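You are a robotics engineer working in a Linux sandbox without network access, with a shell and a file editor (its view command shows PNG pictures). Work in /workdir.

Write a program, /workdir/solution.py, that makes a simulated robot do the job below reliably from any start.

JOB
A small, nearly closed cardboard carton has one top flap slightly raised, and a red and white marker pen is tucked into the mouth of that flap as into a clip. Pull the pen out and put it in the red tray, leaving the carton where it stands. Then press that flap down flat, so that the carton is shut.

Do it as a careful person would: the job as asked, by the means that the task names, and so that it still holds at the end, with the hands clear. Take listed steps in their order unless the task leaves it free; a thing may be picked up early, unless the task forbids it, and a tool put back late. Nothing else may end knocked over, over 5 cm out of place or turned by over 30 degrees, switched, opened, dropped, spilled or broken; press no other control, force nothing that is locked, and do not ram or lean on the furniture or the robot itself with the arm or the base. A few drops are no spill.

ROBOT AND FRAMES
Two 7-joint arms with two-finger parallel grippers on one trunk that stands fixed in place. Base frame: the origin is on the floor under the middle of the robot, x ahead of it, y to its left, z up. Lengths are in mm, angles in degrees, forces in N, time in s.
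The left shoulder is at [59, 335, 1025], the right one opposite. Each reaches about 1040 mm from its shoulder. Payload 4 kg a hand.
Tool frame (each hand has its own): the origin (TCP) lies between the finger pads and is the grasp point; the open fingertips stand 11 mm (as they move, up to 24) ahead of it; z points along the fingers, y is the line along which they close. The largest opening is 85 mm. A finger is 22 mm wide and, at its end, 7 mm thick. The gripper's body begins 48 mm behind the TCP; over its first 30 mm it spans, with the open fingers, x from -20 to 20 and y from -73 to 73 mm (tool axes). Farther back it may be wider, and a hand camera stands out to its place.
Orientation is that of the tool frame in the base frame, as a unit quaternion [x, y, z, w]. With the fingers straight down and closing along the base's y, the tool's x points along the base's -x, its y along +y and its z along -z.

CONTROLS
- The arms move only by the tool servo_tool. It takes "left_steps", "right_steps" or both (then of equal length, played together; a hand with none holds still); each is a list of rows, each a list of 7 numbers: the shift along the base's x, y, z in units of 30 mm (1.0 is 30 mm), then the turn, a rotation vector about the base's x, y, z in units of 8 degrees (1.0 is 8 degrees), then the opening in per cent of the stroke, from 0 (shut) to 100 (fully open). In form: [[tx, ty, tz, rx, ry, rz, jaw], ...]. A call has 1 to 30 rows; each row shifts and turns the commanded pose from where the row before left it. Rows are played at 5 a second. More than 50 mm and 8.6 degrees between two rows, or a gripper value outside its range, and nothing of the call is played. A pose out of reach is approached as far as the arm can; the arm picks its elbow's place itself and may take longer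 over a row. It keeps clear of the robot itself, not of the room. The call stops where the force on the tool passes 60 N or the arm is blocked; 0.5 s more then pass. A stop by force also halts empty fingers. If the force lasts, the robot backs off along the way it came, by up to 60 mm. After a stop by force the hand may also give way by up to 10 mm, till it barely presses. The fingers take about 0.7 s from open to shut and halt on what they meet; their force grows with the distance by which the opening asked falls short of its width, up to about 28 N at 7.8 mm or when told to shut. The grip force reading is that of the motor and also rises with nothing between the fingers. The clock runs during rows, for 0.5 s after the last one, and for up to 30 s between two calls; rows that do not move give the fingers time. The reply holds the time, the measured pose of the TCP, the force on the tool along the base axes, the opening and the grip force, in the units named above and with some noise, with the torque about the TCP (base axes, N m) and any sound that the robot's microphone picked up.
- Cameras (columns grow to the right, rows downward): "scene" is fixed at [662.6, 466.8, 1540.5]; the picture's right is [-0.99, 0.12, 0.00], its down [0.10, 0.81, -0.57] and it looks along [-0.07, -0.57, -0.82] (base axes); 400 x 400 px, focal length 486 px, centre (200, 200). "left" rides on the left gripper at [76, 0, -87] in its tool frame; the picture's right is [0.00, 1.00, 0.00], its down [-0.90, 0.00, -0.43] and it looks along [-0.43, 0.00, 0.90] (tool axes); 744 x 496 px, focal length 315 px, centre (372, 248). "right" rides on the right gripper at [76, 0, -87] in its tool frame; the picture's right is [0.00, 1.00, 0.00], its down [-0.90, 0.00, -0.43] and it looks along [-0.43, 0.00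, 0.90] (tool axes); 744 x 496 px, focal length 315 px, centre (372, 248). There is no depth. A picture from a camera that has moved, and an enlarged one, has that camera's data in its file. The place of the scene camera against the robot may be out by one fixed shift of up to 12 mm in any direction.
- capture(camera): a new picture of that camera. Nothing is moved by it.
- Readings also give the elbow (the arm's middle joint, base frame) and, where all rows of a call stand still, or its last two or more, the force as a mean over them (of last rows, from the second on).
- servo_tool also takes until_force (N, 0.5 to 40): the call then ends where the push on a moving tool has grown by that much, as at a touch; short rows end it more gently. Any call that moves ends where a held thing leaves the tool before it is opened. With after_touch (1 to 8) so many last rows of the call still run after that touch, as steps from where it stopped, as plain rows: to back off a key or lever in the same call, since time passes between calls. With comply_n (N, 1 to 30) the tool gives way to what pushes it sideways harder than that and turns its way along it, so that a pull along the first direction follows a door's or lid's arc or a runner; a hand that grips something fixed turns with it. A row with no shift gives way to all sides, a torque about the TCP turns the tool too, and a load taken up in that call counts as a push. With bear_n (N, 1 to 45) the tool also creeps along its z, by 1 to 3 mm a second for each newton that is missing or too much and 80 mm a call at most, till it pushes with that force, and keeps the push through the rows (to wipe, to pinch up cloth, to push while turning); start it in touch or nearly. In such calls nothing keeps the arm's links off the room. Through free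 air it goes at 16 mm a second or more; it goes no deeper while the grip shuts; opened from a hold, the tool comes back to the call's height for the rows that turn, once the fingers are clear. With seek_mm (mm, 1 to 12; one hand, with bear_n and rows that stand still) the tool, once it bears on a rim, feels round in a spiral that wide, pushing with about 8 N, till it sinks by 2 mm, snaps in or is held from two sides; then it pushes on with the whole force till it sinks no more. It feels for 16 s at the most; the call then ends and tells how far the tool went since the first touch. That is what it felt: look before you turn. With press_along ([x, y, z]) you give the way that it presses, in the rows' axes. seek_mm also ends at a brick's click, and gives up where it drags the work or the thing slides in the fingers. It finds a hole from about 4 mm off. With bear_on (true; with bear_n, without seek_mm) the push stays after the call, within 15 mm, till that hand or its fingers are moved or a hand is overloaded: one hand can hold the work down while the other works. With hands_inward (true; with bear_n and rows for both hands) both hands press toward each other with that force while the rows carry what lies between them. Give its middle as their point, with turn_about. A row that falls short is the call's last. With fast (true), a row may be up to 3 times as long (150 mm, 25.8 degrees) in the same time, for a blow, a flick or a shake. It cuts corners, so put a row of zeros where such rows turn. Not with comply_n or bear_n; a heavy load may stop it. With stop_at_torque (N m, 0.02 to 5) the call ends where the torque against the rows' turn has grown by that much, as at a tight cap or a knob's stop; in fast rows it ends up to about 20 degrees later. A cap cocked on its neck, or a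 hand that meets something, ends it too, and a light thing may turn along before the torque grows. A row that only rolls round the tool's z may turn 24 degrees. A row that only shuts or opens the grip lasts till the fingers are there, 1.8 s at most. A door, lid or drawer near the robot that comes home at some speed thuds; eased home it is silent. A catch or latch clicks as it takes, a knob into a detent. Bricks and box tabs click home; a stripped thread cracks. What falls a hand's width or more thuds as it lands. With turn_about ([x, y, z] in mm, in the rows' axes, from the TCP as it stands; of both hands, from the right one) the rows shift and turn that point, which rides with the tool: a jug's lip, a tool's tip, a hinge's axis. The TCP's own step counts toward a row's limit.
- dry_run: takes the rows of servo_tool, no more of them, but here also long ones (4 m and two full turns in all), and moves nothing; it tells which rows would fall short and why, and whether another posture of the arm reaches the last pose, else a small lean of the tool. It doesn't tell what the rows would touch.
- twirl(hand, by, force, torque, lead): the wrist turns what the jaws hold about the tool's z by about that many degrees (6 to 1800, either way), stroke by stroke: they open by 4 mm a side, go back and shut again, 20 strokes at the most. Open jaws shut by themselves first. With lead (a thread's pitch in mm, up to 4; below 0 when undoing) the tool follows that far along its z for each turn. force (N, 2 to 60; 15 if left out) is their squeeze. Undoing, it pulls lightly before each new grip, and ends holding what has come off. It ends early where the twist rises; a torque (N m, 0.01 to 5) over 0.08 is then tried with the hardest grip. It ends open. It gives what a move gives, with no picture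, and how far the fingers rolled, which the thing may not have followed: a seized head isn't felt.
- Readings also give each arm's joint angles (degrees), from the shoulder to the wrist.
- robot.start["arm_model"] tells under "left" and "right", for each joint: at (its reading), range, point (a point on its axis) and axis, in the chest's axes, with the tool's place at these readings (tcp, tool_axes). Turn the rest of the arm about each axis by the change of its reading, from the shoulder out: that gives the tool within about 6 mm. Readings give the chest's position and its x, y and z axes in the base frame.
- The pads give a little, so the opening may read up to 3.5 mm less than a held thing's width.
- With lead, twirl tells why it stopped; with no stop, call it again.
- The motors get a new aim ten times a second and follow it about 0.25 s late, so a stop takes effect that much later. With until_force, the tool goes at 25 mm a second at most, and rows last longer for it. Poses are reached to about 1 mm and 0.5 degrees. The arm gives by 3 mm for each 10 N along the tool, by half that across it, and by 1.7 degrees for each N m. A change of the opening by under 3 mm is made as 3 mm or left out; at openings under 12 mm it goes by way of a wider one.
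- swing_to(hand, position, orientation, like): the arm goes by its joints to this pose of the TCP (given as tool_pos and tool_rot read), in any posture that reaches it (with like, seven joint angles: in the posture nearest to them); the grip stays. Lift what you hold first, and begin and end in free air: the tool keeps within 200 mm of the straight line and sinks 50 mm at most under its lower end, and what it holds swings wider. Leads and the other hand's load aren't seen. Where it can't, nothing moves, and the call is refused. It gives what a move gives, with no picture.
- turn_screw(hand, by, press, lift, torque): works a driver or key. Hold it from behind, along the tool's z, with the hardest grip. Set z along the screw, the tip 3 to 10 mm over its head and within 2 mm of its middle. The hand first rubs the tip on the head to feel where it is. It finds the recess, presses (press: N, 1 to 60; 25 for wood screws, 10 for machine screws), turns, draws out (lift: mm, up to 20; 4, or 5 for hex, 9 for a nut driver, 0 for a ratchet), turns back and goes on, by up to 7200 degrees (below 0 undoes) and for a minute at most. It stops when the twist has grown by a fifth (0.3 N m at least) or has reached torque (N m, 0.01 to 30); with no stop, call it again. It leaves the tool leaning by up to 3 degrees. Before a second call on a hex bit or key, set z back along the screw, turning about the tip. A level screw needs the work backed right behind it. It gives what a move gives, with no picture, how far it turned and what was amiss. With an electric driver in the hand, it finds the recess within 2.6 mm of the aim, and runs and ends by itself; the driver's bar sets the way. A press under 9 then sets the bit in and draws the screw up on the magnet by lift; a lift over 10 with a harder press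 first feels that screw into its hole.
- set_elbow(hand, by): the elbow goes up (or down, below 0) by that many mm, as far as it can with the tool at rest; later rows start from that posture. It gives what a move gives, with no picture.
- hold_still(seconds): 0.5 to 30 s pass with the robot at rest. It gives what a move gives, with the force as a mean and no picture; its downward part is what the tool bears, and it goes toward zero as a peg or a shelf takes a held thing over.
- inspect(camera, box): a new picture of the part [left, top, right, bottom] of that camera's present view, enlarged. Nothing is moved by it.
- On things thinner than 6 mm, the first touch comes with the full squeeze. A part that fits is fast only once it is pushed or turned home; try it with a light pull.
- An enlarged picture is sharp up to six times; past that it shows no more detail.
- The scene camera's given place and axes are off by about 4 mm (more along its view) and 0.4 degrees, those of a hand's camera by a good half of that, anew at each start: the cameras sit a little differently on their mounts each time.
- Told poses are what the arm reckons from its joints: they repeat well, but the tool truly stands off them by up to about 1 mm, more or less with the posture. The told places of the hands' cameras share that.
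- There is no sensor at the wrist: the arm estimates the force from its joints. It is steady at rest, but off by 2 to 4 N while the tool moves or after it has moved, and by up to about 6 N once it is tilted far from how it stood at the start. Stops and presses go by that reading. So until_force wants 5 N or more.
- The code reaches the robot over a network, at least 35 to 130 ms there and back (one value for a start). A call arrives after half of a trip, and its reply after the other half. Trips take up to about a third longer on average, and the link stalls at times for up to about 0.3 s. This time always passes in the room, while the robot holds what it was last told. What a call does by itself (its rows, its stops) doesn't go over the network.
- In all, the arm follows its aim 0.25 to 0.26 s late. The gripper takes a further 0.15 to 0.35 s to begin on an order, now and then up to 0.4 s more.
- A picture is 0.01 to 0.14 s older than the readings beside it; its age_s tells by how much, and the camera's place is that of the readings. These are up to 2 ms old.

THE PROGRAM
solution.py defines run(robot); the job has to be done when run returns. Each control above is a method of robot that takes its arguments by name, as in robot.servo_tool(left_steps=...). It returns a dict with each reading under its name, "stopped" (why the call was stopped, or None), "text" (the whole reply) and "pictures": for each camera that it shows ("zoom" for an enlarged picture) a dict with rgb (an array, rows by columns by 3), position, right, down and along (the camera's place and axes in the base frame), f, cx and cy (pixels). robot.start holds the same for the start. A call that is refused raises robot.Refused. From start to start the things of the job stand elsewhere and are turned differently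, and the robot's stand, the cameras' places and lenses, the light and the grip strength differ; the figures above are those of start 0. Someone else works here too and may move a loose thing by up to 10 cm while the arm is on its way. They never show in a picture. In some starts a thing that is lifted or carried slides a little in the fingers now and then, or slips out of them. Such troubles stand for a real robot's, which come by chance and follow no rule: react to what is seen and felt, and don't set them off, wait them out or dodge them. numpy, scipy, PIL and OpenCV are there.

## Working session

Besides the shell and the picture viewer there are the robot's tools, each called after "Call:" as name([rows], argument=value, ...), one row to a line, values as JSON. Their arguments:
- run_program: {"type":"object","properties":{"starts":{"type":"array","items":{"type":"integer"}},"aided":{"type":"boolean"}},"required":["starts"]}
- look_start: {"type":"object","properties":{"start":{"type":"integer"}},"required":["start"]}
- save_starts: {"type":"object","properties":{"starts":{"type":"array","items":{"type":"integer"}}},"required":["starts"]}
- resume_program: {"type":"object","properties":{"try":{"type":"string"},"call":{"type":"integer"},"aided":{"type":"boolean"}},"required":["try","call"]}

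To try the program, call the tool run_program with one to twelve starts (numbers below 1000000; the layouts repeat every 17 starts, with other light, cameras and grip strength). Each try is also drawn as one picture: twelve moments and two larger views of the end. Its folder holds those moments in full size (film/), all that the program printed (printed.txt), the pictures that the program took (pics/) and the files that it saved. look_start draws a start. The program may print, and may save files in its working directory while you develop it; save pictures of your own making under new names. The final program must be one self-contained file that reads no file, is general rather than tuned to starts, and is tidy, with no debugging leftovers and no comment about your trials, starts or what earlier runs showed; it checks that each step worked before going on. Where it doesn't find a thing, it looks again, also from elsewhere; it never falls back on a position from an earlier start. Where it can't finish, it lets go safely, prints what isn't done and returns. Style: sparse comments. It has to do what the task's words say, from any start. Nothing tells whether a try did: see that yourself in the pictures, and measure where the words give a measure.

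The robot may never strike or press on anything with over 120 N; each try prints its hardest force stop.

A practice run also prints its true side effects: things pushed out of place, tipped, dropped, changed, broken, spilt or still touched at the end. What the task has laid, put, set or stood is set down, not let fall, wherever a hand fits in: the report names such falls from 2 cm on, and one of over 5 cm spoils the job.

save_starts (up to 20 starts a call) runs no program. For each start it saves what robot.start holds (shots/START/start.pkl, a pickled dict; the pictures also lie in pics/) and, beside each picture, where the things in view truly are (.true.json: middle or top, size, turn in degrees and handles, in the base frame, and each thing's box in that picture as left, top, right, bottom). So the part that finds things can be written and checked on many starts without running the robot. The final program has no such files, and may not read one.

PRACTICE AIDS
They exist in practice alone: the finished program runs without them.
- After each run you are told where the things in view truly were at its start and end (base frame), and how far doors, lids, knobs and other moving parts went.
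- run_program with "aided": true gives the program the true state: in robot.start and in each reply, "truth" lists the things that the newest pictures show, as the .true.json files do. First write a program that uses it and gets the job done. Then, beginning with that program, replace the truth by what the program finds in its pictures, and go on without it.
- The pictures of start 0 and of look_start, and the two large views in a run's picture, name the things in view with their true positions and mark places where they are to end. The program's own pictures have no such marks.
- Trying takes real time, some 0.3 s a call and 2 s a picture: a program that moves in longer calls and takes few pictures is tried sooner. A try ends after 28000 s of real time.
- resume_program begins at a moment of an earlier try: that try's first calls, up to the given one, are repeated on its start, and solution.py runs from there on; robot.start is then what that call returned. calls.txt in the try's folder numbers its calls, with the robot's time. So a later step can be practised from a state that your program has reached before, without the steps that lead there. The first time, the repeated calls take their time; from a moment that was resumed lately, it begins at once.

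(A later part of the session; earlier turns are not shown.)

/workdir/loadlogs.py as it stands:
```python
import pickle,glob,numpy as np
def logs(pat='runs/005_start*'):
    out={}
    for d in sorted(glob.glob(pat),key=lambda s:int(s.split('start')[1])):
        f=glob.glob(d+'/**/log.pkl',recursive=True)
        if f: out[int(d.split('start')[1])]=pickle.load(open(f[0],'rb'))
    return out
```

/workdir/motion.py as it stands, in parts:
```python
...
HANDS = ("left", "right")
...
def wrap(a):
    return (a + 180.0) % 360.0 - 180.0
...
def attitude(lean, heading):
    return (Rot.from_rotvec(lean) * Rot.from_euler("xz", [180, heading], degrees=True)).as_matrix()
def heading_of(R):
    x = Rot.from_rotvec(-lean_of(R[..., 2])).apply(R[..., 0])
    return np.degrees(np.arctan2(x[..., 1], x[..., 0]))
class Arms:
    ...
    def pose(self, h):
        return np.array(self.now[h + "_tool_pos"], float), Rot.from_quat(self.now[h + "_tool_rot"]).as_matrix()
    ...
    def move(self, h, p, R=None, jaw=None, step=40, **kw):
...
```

View /workdir/m.png

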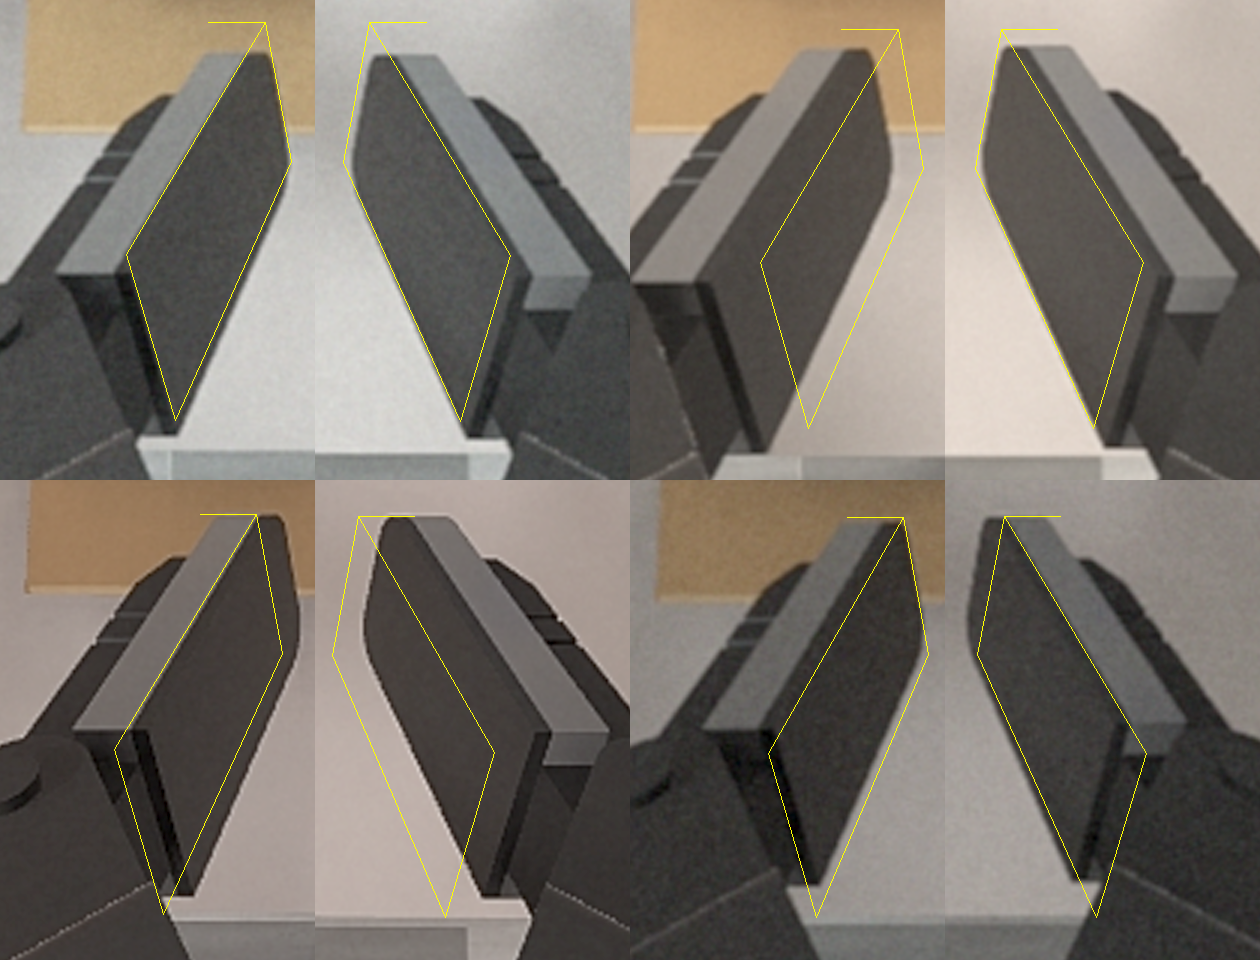

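```bash
cd /workdir; cat > t_cam.py <<'EOF'
from loadlogs import *
from scipy.spatial.transform import Rotation as Rot
L=logs()
for k in (1,3,11):
    d=pickle.load(open(f'shots/{k}/start.pkl','rb'))
    for h in('left','right'):
        R=Rot.from_quat(d[h+'_tool_rot']).as_matrix(); p=np.array(d[h+'_tool_pos']); pic=d['pictures'][h]
        print(k,h,'start',(R.T@(pic['position']-p)).round(1),(R.T@pic['along']).round(4),(R.T@pic['right']).round(4))
        for e in L[k]:
            if e['cam']==h:
                p,R=e['pose'][h]; pic=e['pic']
                print('     ',(R.T@(pic['position']-p)).round(1),(R.T@pic['along']).round(4),(R.T@pic['right']).round(4),pic['age_s'])
EOF
python3 t_cam.py
```

```text
1 left start [ 76.   -0.6 -86.2] [-4.286e-01  9.000e-04  9.034e-01] [ 4.e-04  1.e+00 -8.e-04]
      [ 75.2   0.5 -86.5] [-4.315e-01 -2.000e-04  9.021e-01] [9.e-04 1.e+00 7.e-04] 0.036
      [ 75.2   0.9 -86.5] [-4.319e-01 -1.000e-04  9.020e-01] [-1.3e-03  1.0e+00 -4.0e-04] 0.046
1 right start [ 76.6   0.4 -88.1] [-0.4283  0.0011  0.9037] [ 5.e-04  1.e+00 -9.e-04]
      [ 75.5  -0.8 -88.2] [-4.327e-01  6.000e-04  9.015e-01] [ 1.2e-03  1.0e+00 -1.0e-04] 0.032
      [ 74.8  -0.3 -88. ] [-0.4332 -0.0011  0.9012] [1.0e-04 1.0e+00 1.4e-03] 0.032
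      [ 75.9  -0.1 -88. ] [-0.4309 -0.0012  0.9024] [5.000e-04 9.999e-01 1.600e-03] 0.034
      [ 75.    0.3 -88.3] [-0.4304  0.0025  0.9026] [ 0.0027  1.     -0.0016] 0.043
3 left start [ 75.8  -0.6 -86.2] [-0.4313  0.0012  0.9022] [ 5.0e-04  1.0e+00 -1.1e-03]
      [ 75.4   0.5 -86.8] [-0.4293 -0.0017  0.9031] [5.e-04 1.e+00 2.e-03] 0.1
      [ 75.4   0.8 -86.3] [-0.4307 -0.0021  0.9025] [-0.0017  1.      0.0016] 0.094
3 right start [ 76.2   0.3 -87.6] [-0.4301  0.0013  0.9028] [-2.0e-04  1.0e+00 -1.5e-03]
      [ 75.5  -0.2 -87.6] [-4.302e-01 -1.000e-04  9.028e-01] [-2.e-03  1.e+00 -9.e-04] 0.097
      [ 75.3  -0.5 -88.1] [-0.4293 -0.0012  0.9031] [-0.0012  1.      0.001 ] 0.091
      [ 76.   -0.5 -87.7] [-0.4285  0.001   0.9035] [-0.0016  1.     -0.0018] 0.1
      [ 75.    0.4 -87.9] [-4.310e-01 -2.000e-04  9.024e-01] [-4.e-04  1.e+00  1.e-04] 0.077
11 left start [ 74.9  -0.1 -86.2] [-0.4317  0.0015  0.902 ] [ 5.0e-04  1.0e+00 -1.4e-03]
      [ 76.    0.3 -86.3] [-4.287e-01 -8.000e-04  9.035e-01] [0.0013 1.     0.0016] 0.07
      [ 75.4   0.5 -85.8] [-4.299e-01 -9.000e-04  9.029e-01] [2.0e-04 1.0e+00 1.1e-03] 0.086
11 right start [ 75.8  -0.9 -88.1] [-4.308e-01  8.000e-04  9.025e-01] [2.3e-03 1.0e+00 3.0e-04]
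      [ 75.4   0.6 -88.1] [-4.278e-01  5.000e-04  9.038e-01] [ 2.e-04  1.e+00 -5.e-04] 0.086
      [ 75.9   0.9 -88. ] [-4.279e-01 -9.000e-04  9.039e-01] [0.0019 1.     0.002 ] 0.099
      [ 74.9   0.  -88.1] [-0.43    0.0014  0.9029] [ 9.000e-04  9.999e-01 -1.000e-03] 0.069
      [ 76.1  -0.8 -88.3] [-0.4324 -0.0019  0.9017] [0.001  0.9999 0.0026] 0.071
```

```bash
cd /workdir; cat > t_dim.py <<'EOF'
from loadlogs import *
import cv2
L=logs()
def proj(p,P):
    d=np.array(P,float)-p['position']; z=d@p['along']
    return np.stack([p['cx']+p['f']*(d@p['right'])/z,p['cy']+p['f']*(d@p['down'])/z],-1)
def ortho(e,c,yaw,z,W,H,s):
    a=np.radians(yaw); u=np.array([np.cos(a),np.sin(a),0]); v=np.array([np.sin(a),-np.cos(a),0])
    X,Y=np.meshgrid(np.arange(-W*s,W*s)/s,np.arange(-H*s,H*s)/s)
    P=np.array([c[0],c[1],z])+X[...,None]*u+Y[...,None]*v
    uv=(proj(e['pic'],P)-0.5).astype(np.float32)
    im=cv2.remap(e['pic']['rgb'],uv[...,0],uv[...,1],cv2.INTER_CUBIC)
    for x in range(-W,W,10): cv2.line(im,((x+W)*s,0),((x+W)*s,12 if x else 30),(0,0,255),1)
    for y in range(-H,H,10): cv2.line(im,(0,(y+H)*s),(12 if y else 30,(y+H)*s),(0,0,255),1)
    return im
a=ortho(L[2][6],[796,179],169,810,90,70,6)
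b=ortho(L[2][3],[813,-143],90,845,90,20,6)
cv2.imwrite('m.png',np.vstack([a,b])[...,::-1])
EOF
python3 t_dim.py
```

```text
(no output)
```

View /workdir/m.png

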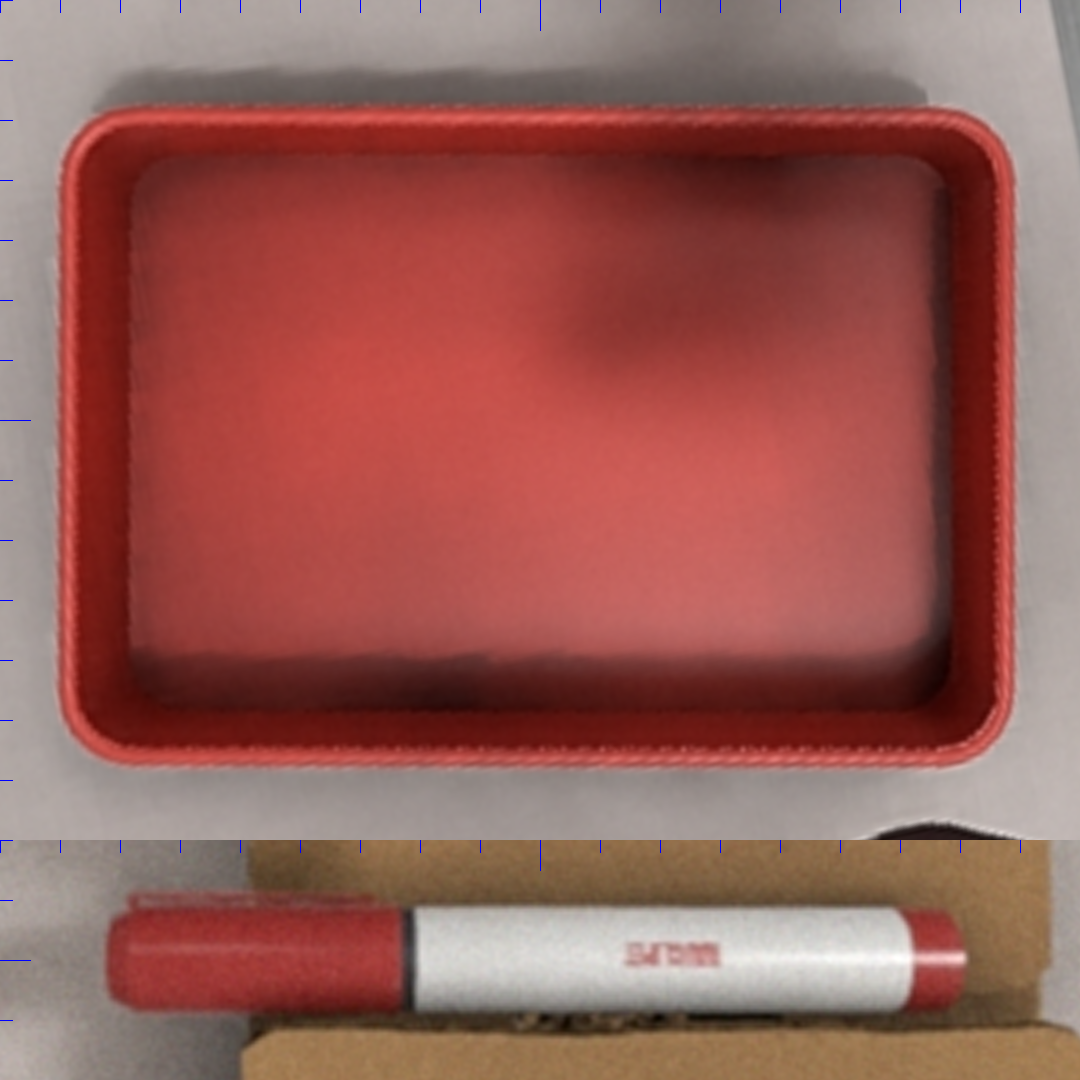

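```bash
cd /workdir; cat > t_plan.py <<'EOF'
from motion import *
import itertools
SH={'left':np.array([59,333,1025.]),'right':np.array([59,-333,1025.])}
TIP=24
def grip_pts(w):
    prof=[(TIP,11,w/2+7.5),(TIP-5,11,w/2+9),(TIP-10,11,w/2+12),(TIP-17,11,w/2+13),(TIP-24,11,w/2+14),(TIP-31,11,w/2+15),(TIP-38,13,w/2+17),(TIP-46,19,w/2+25),(-48,20,45+w/3),(-78,35,73)]
    return np.array([[a*x,b*y,z] for z,x,y in prof for a in(-1,1) for b in(-1,1)])
def reach(h,p,R):
    m=728-np.linalg.norm(p-309*R[...,2]-SH[h],axis=-1)
    d=p-SH[h]; q=wrap(heading_of(R)-np.degrees(np.arctan2(d[...,1],d[...,0])))
    return m,q
ring=np.array([[t,9*np.cos(a),9*np.sin(a)] for t in(-67.5,-40,0,67.5) for a in np.arange(8)*np.pi/4])
def frames(hd,pitch,roll):
    return Rot.from_euler('xyz',np.stack([roll,pitch,hd],-1),degrees=True).as_matrix()
def held_frame(side,psi):
    u=np.array([side*np.cos(np.radians(psi)),0,np.sin(np.radians(psi))]); y=np.array([0,-side,0.])
    return np.stack([u,y,np.cross(u,y)],-1)
def place(h,F,mid,tray,yaw):
    g=np.array(list(itertools.product([a+b for a in range(-30,31,6) for b in(0,180)],(0,3,6),range(-35,36,5))),float)
    W=frames(*g.T)
    pts=np.vstack([ring,(grip_pts(28)-mid)@F])
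    P=np.einsum('nij,kj->nki',W,pts)
    z0=3.5-P[...,2].min(1); low=P[...,2]+z0[:,None]<33
    xy=np.where(low[...,None],P[...,:2],np.nan); c=-(np.nanmax(xy,1)+np.nanmin(xy,1))/2
    e=np.abs(xy+c[:,None])-[68,43]
    cl=np.nanmin(9-np.linalg.norm(np.maximum(e,0),axis=-1)-np.minimum(e.max(-1),0),1)
    Z=Rot.from_euler('z',yaw,degrees=True).as_matrix()
    R=Z@W@F.T; p=np.array([*tray,780])+np.c_[c,z0]@Z.T-R@mid
    m,q=reach(h,p,R); m=np.minimum(m,reach(h,p+[0,0,45],R)[0])
    s=np.minimum(cl,6)-0.3*(z0-12)+0.05*np.minimum(m,20)-100*(m<0)-100*(abs(q)>150)
    i=s.argmax(); return s[i],g[i],round(cl[i],1),round(z0[i]-12,1),round(m[i]),round(q[i])
def plan(pen,tray,yaw,d=12):
    best=[]
    for h in HANDS:
      for side in(-1,1):
        for psi in range(-40,41,10):
            F=held_frame(side,psi)
            ph=np.arange(0,36,5.); W=frames(90+0*ph,0*ph,ph); R=W@F.T
            G=(grip_pts(34)-[0,0,TIP-d])@F
            s=-46.5-3.5-np.max(np.where(G[:,2]<14,G[:,0],-99)); 
            mid=np.array([0,0,TIP-d])-s*F[:,0]
            p=np.array([*pen,845])-R@mid
            m,q=reach(h,p,R); m=np.minimum(m,reach(h,p+[0,0,50],R)[0])
            ok=(m>0)&(abs(q)<150)
            if not ok.any(): continue
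            r=place(h,F,mid,tray,yaw)
            best.append((round(r[0],1),h,side,psi,ph[ok][0],round(s+67.5,1))+r[1:])
    return sorted(best,key=lambda b:-b[0])
LAY=[((763,-143),(795,145),106),((763,-143),(821,59),-148),((813,-143),(796,179),169),((713,-143),(725,213),-39),((813,-193),(856,104),8),((763,-193),(733,56),8),((713,-93),(766,223),-84),((763,-143),(790,195),123),((763,-143),(733,184),-24),((763,-143),(828,285),151),((813,-143),(752,76),157),((763,-143),(820,106),169),((763,-143),(768,173),121),((813,-143),(794,229),105),((763,-93),(720,333),-9),((763,-143),(761,324),-171),((713,-93),(756,326),124)]
np.set_printoptions(legacy='1.25')
for i,l in enumerate(LAY):
    b=plan(*l)
    print(i,b[0]); print('    ',[x for x in b if x[1]!=b[0][1]][:1])
EOF
python3 t_plan.py
```

```text
0 (3.3, 'right', -1, 20, 0.0, 3.1, array([-18.,   6., -25.]), 4.9, 7.0, 11, -116)
     []
1 (3.3, 'right', 1, 20, 0.0, 3.1, array([180.,   3.,   0.]), 3.9, 4.0, 12, 5)
     []Traceback (most recent call last):
  File "/workdir/t_plan.py", line 53, in <module>
    print(i,b[0]); print('    ',[x for x in b if x[1]!=b[0][1]][:1])
            ~^^^
IndexError: list index out of range
```

```bash
cd /workdir; sed -i 's/ph=np.arange(0,36,5.)/ph=-np.arange(0,41,5.)/; s/print(i,b\[0\]); print(.*$/print(i,b[:1]); print("    ",[x for x in b if x[1]!=b[0][1]][:1])/' t_plan.py; python3 t_plan.py
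```

```text
0 [(4.4, 'right', -1, 10, -5.0, 4.6, array([-12.,   6., -35.]), 5.6, 7.5, 25, -110)]
     [(4.3, 'left', -1, -20, -30.0, 3.1, array([-18.,   6., -30.]), 7.8, 9.1, 115, -78)]
1 [(4.3, 'left', -1, -20, -30.0, 3.1, array([18.,  6., 30.]), 7.8, 9.1, 71, 70)]
     [(4.2, 'right', -1, -30, -10.0, -1.5, array([18.,  6., 25.]), 5.7, 8.0, 24, 27)]
2 [(4.3, 'left', -1, -20, -40.0, 3.1, array([-18.,   6., -30.]), 7.8, 9.1, 78, -20)]
     [(3.5, 'right', -1, 30, -10.0, 2.0, array([198.,   6.,  20.]), 4.6, 7.0, 27, 143)]
3 [(6.0, 'left', -1, 0, -35.0, 6.5, array([0., 0., 0.]), 7.2, 3.5, 87, 149)]
     [(4.6, 'right', -1, 0, -0.0, 6.5, array([ 0.,  6., 30.]), 6.1, 7.3, 15, 96)]
4 [(4.2, 'left', -1, -30, -40.0, -1.5, array([198.,   6.,  25.]), 5.7, 8.0, 61, 45)]
     [(2.4, 'right', 1, 30, -10.0, 2.0, array([12.,  6., 15.]), 4.3, 7.2, 6, -15)]
5 [(5.2, 'right', 1, 10, -5.0, 4.6, array([0., 3., 0.]), 5.5, 4.0, 26, -24)]
     [(4.3, 'left', -1, -20, -35.0, 3.1, array([198.,   6.,  30.]), 7.8, 9.1, 150, 50)]
6 [(5.8, 'left', -1, 0, -30.0, 6.5, array([0., 3., 5.]), 6.7, 4.0, 34, 100)]
     [(3.3, 'right', -1, -10, -0.0, 4.6, array([210.,   6., -35.]), 6.6, 9.3, 3, -90)]
7 [(4.5, 'left', -1, -10, -35.0, 4.6, array([156.,   3.,  10.]), 5.3, 5.9, 22, 107)]
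     [(3.3, 'right', -1, -20, -10.0, 3.1, array([ 30.,   6., -35.]), 5.5, 9.9, 15, -64)]
8 [(5.0, 'left', -1, -10, -35.0, 4.6, array([156.,   3.,   5.]), 5.2, 4.2, 21, -33)]
     [(4.7, 'right', -1, 0, -5.0, 6.5, array([ 0.,  6., 30.]), 6.1, 7.3, 18, 113)]
9 [(4.3, 'left', -1, -20, -30.0, 3.1, array([-18.,   6., -30.]), 7.8, 9.1, 104, -45)]
     [(-100.8, 'right', -1, -10, -5.0, 4.6, array([150.,   6.,  35.]), 6.6, 9.3, -80, 81)]
10 [(4.9, 'right', -1, 0, -15.0, 6.5, array([180.,   6.,  25.]), 6.1, 7.0, 33, 122)]
     [(4.3, 'left', -1, -20, -40.0, 3.1, array([-18.,   6., -30.]), 7.8, 9.1, 99, -24)]
11 [(4.3, 'left', -1, -20, -30.0, 3.1, array([-18.,   6., -30.]), 7.8, 9.1, 26, -16)]
     [(4.0, 'right', -1, -20, -10.0, 3.1, array([-18.,   6., -35.]), 7.5, 9.9, 25, -61)]
12 [(4.9, 'left', -1, -10, -35.0, 4.6, array([24.,  3., -5.]), 5.2, 4.2, 19, -21)]
     [(4.5, 'right', -1, 0, -5.0, 6.5, array([  0.,   6., -35.]), 6.0, 8.3, 24, -89)]
13 [(4.3, 'left', -1, -20, -40.0, 3.1, array([-18.,   6., -30.]), 7.8, 9.1, 123, -85)]
     [(-0.3, 'right', -1, 20, -10.0, 3.1, array([-12.,   6., -35.]), 2.2, 8.6, 1, -113)]
14 [(6.0, 'left', 1, 0, -35.0, 6.5, array([0., 0., 0.]), 7.2, 3.5, 110, -10)]
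     [(-1.2, 'right', -1, 40, -0.0, 1.4, array([24.,  6., 15.]), 0.6, 7.2, 8, 141)]
15 [(5.0, 'left', -1, -10, -35.0, 4.6, array([-24.,   3.,   5.]), 5.2, 4.2, 23, -14)]
     [(0.8, 'right', 1, 40, -0.0, 1.4, array([198.,   6.,  15.]), 2.9, 7.2, 1, -24)]
16 [(6.0, 'left', -1, 0, -30.0, 6.5, array([180.,   0.,   0.]), 7.2, 3.5, 49, 120)]
     [(-99.4, 'right', -1, 10, -0.0, 4.6, array([-12.,   6., -35.]), 5.6, 7.5, -57, -103)]
```

```bash
cd /workdir; sed -i 's/^        print(L\[.time.\], h, ok/        if not ok: print(L["time"], h, ok/' motion.py; cat motion.py > solution.py; cat >> solution.py <<'EOF'
import pickle
def run(robot):
    A=Arms(robot); log=[]
    def snap(c,tag):
        r=robot.capture(camera=c)
        log.append(dict(tag=tag,cam=c,pic=r['pictures'][c],truth=r['truth'],pose={h:A.pose(h) for h in HANDS},w={h:A.now[h+'_grip_width'] for h in HANDS}))
        return {t['name']:t for t in r['truth']}
    def state(tag):
        T=snap('right',tag); t=T.get('marker pen'); p,R=A.pose('right')
        print(tag,A.now['time'],A.now['right_grip_width'],A.now['right_finger_force'],t and ((R.T@(t['centre']-p)).round(0),t['yaw'],t['tilt'],t['centre'][2]),[l for l in A.now['text'].split('\n') if 'heard' in l])
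    A.move('left',[430,380,1100])
    T={t['name']:t for t in robot.start['truth']}
    c=np.array(T['marker pen']['centre'])
    R=attitude(np.radians([0,-18,0]),-90)
    for k in range(3):
        A.move('right',c+[0,-61,0]-R[:,2]*75,R,jaw=45); T=snap('right','pre')
        c2=np.array(T['marker pen']['centre'])
        if np.linalg.norm(c2-c)<3: break
        print('moved',c,c2); c=c2
    g=c+[0,-61,0]-R[:,2]*12
    A.move('right',g,step=15); A.move('right',g,jaw=0); state('grip')
    A.move('right',g+[-15,-35,2],step=10); state('pull')
    A.move('right',g+[-15,-35,50],step=15); state('lift')
    R2=attitude(np.radians([18,-25,0]),-90)
    A.move('right',g+[-15,110,50],R2,step=25); state('carry1')
    A.move('right',g+[-15,260,50],step=25); state('carry2')
    A.move('right',g+[-15,260,0],step=15); state('low')
    pickle.dump(log,open('log.pkl','wb'))
EOF
```

```text
(no output)
```

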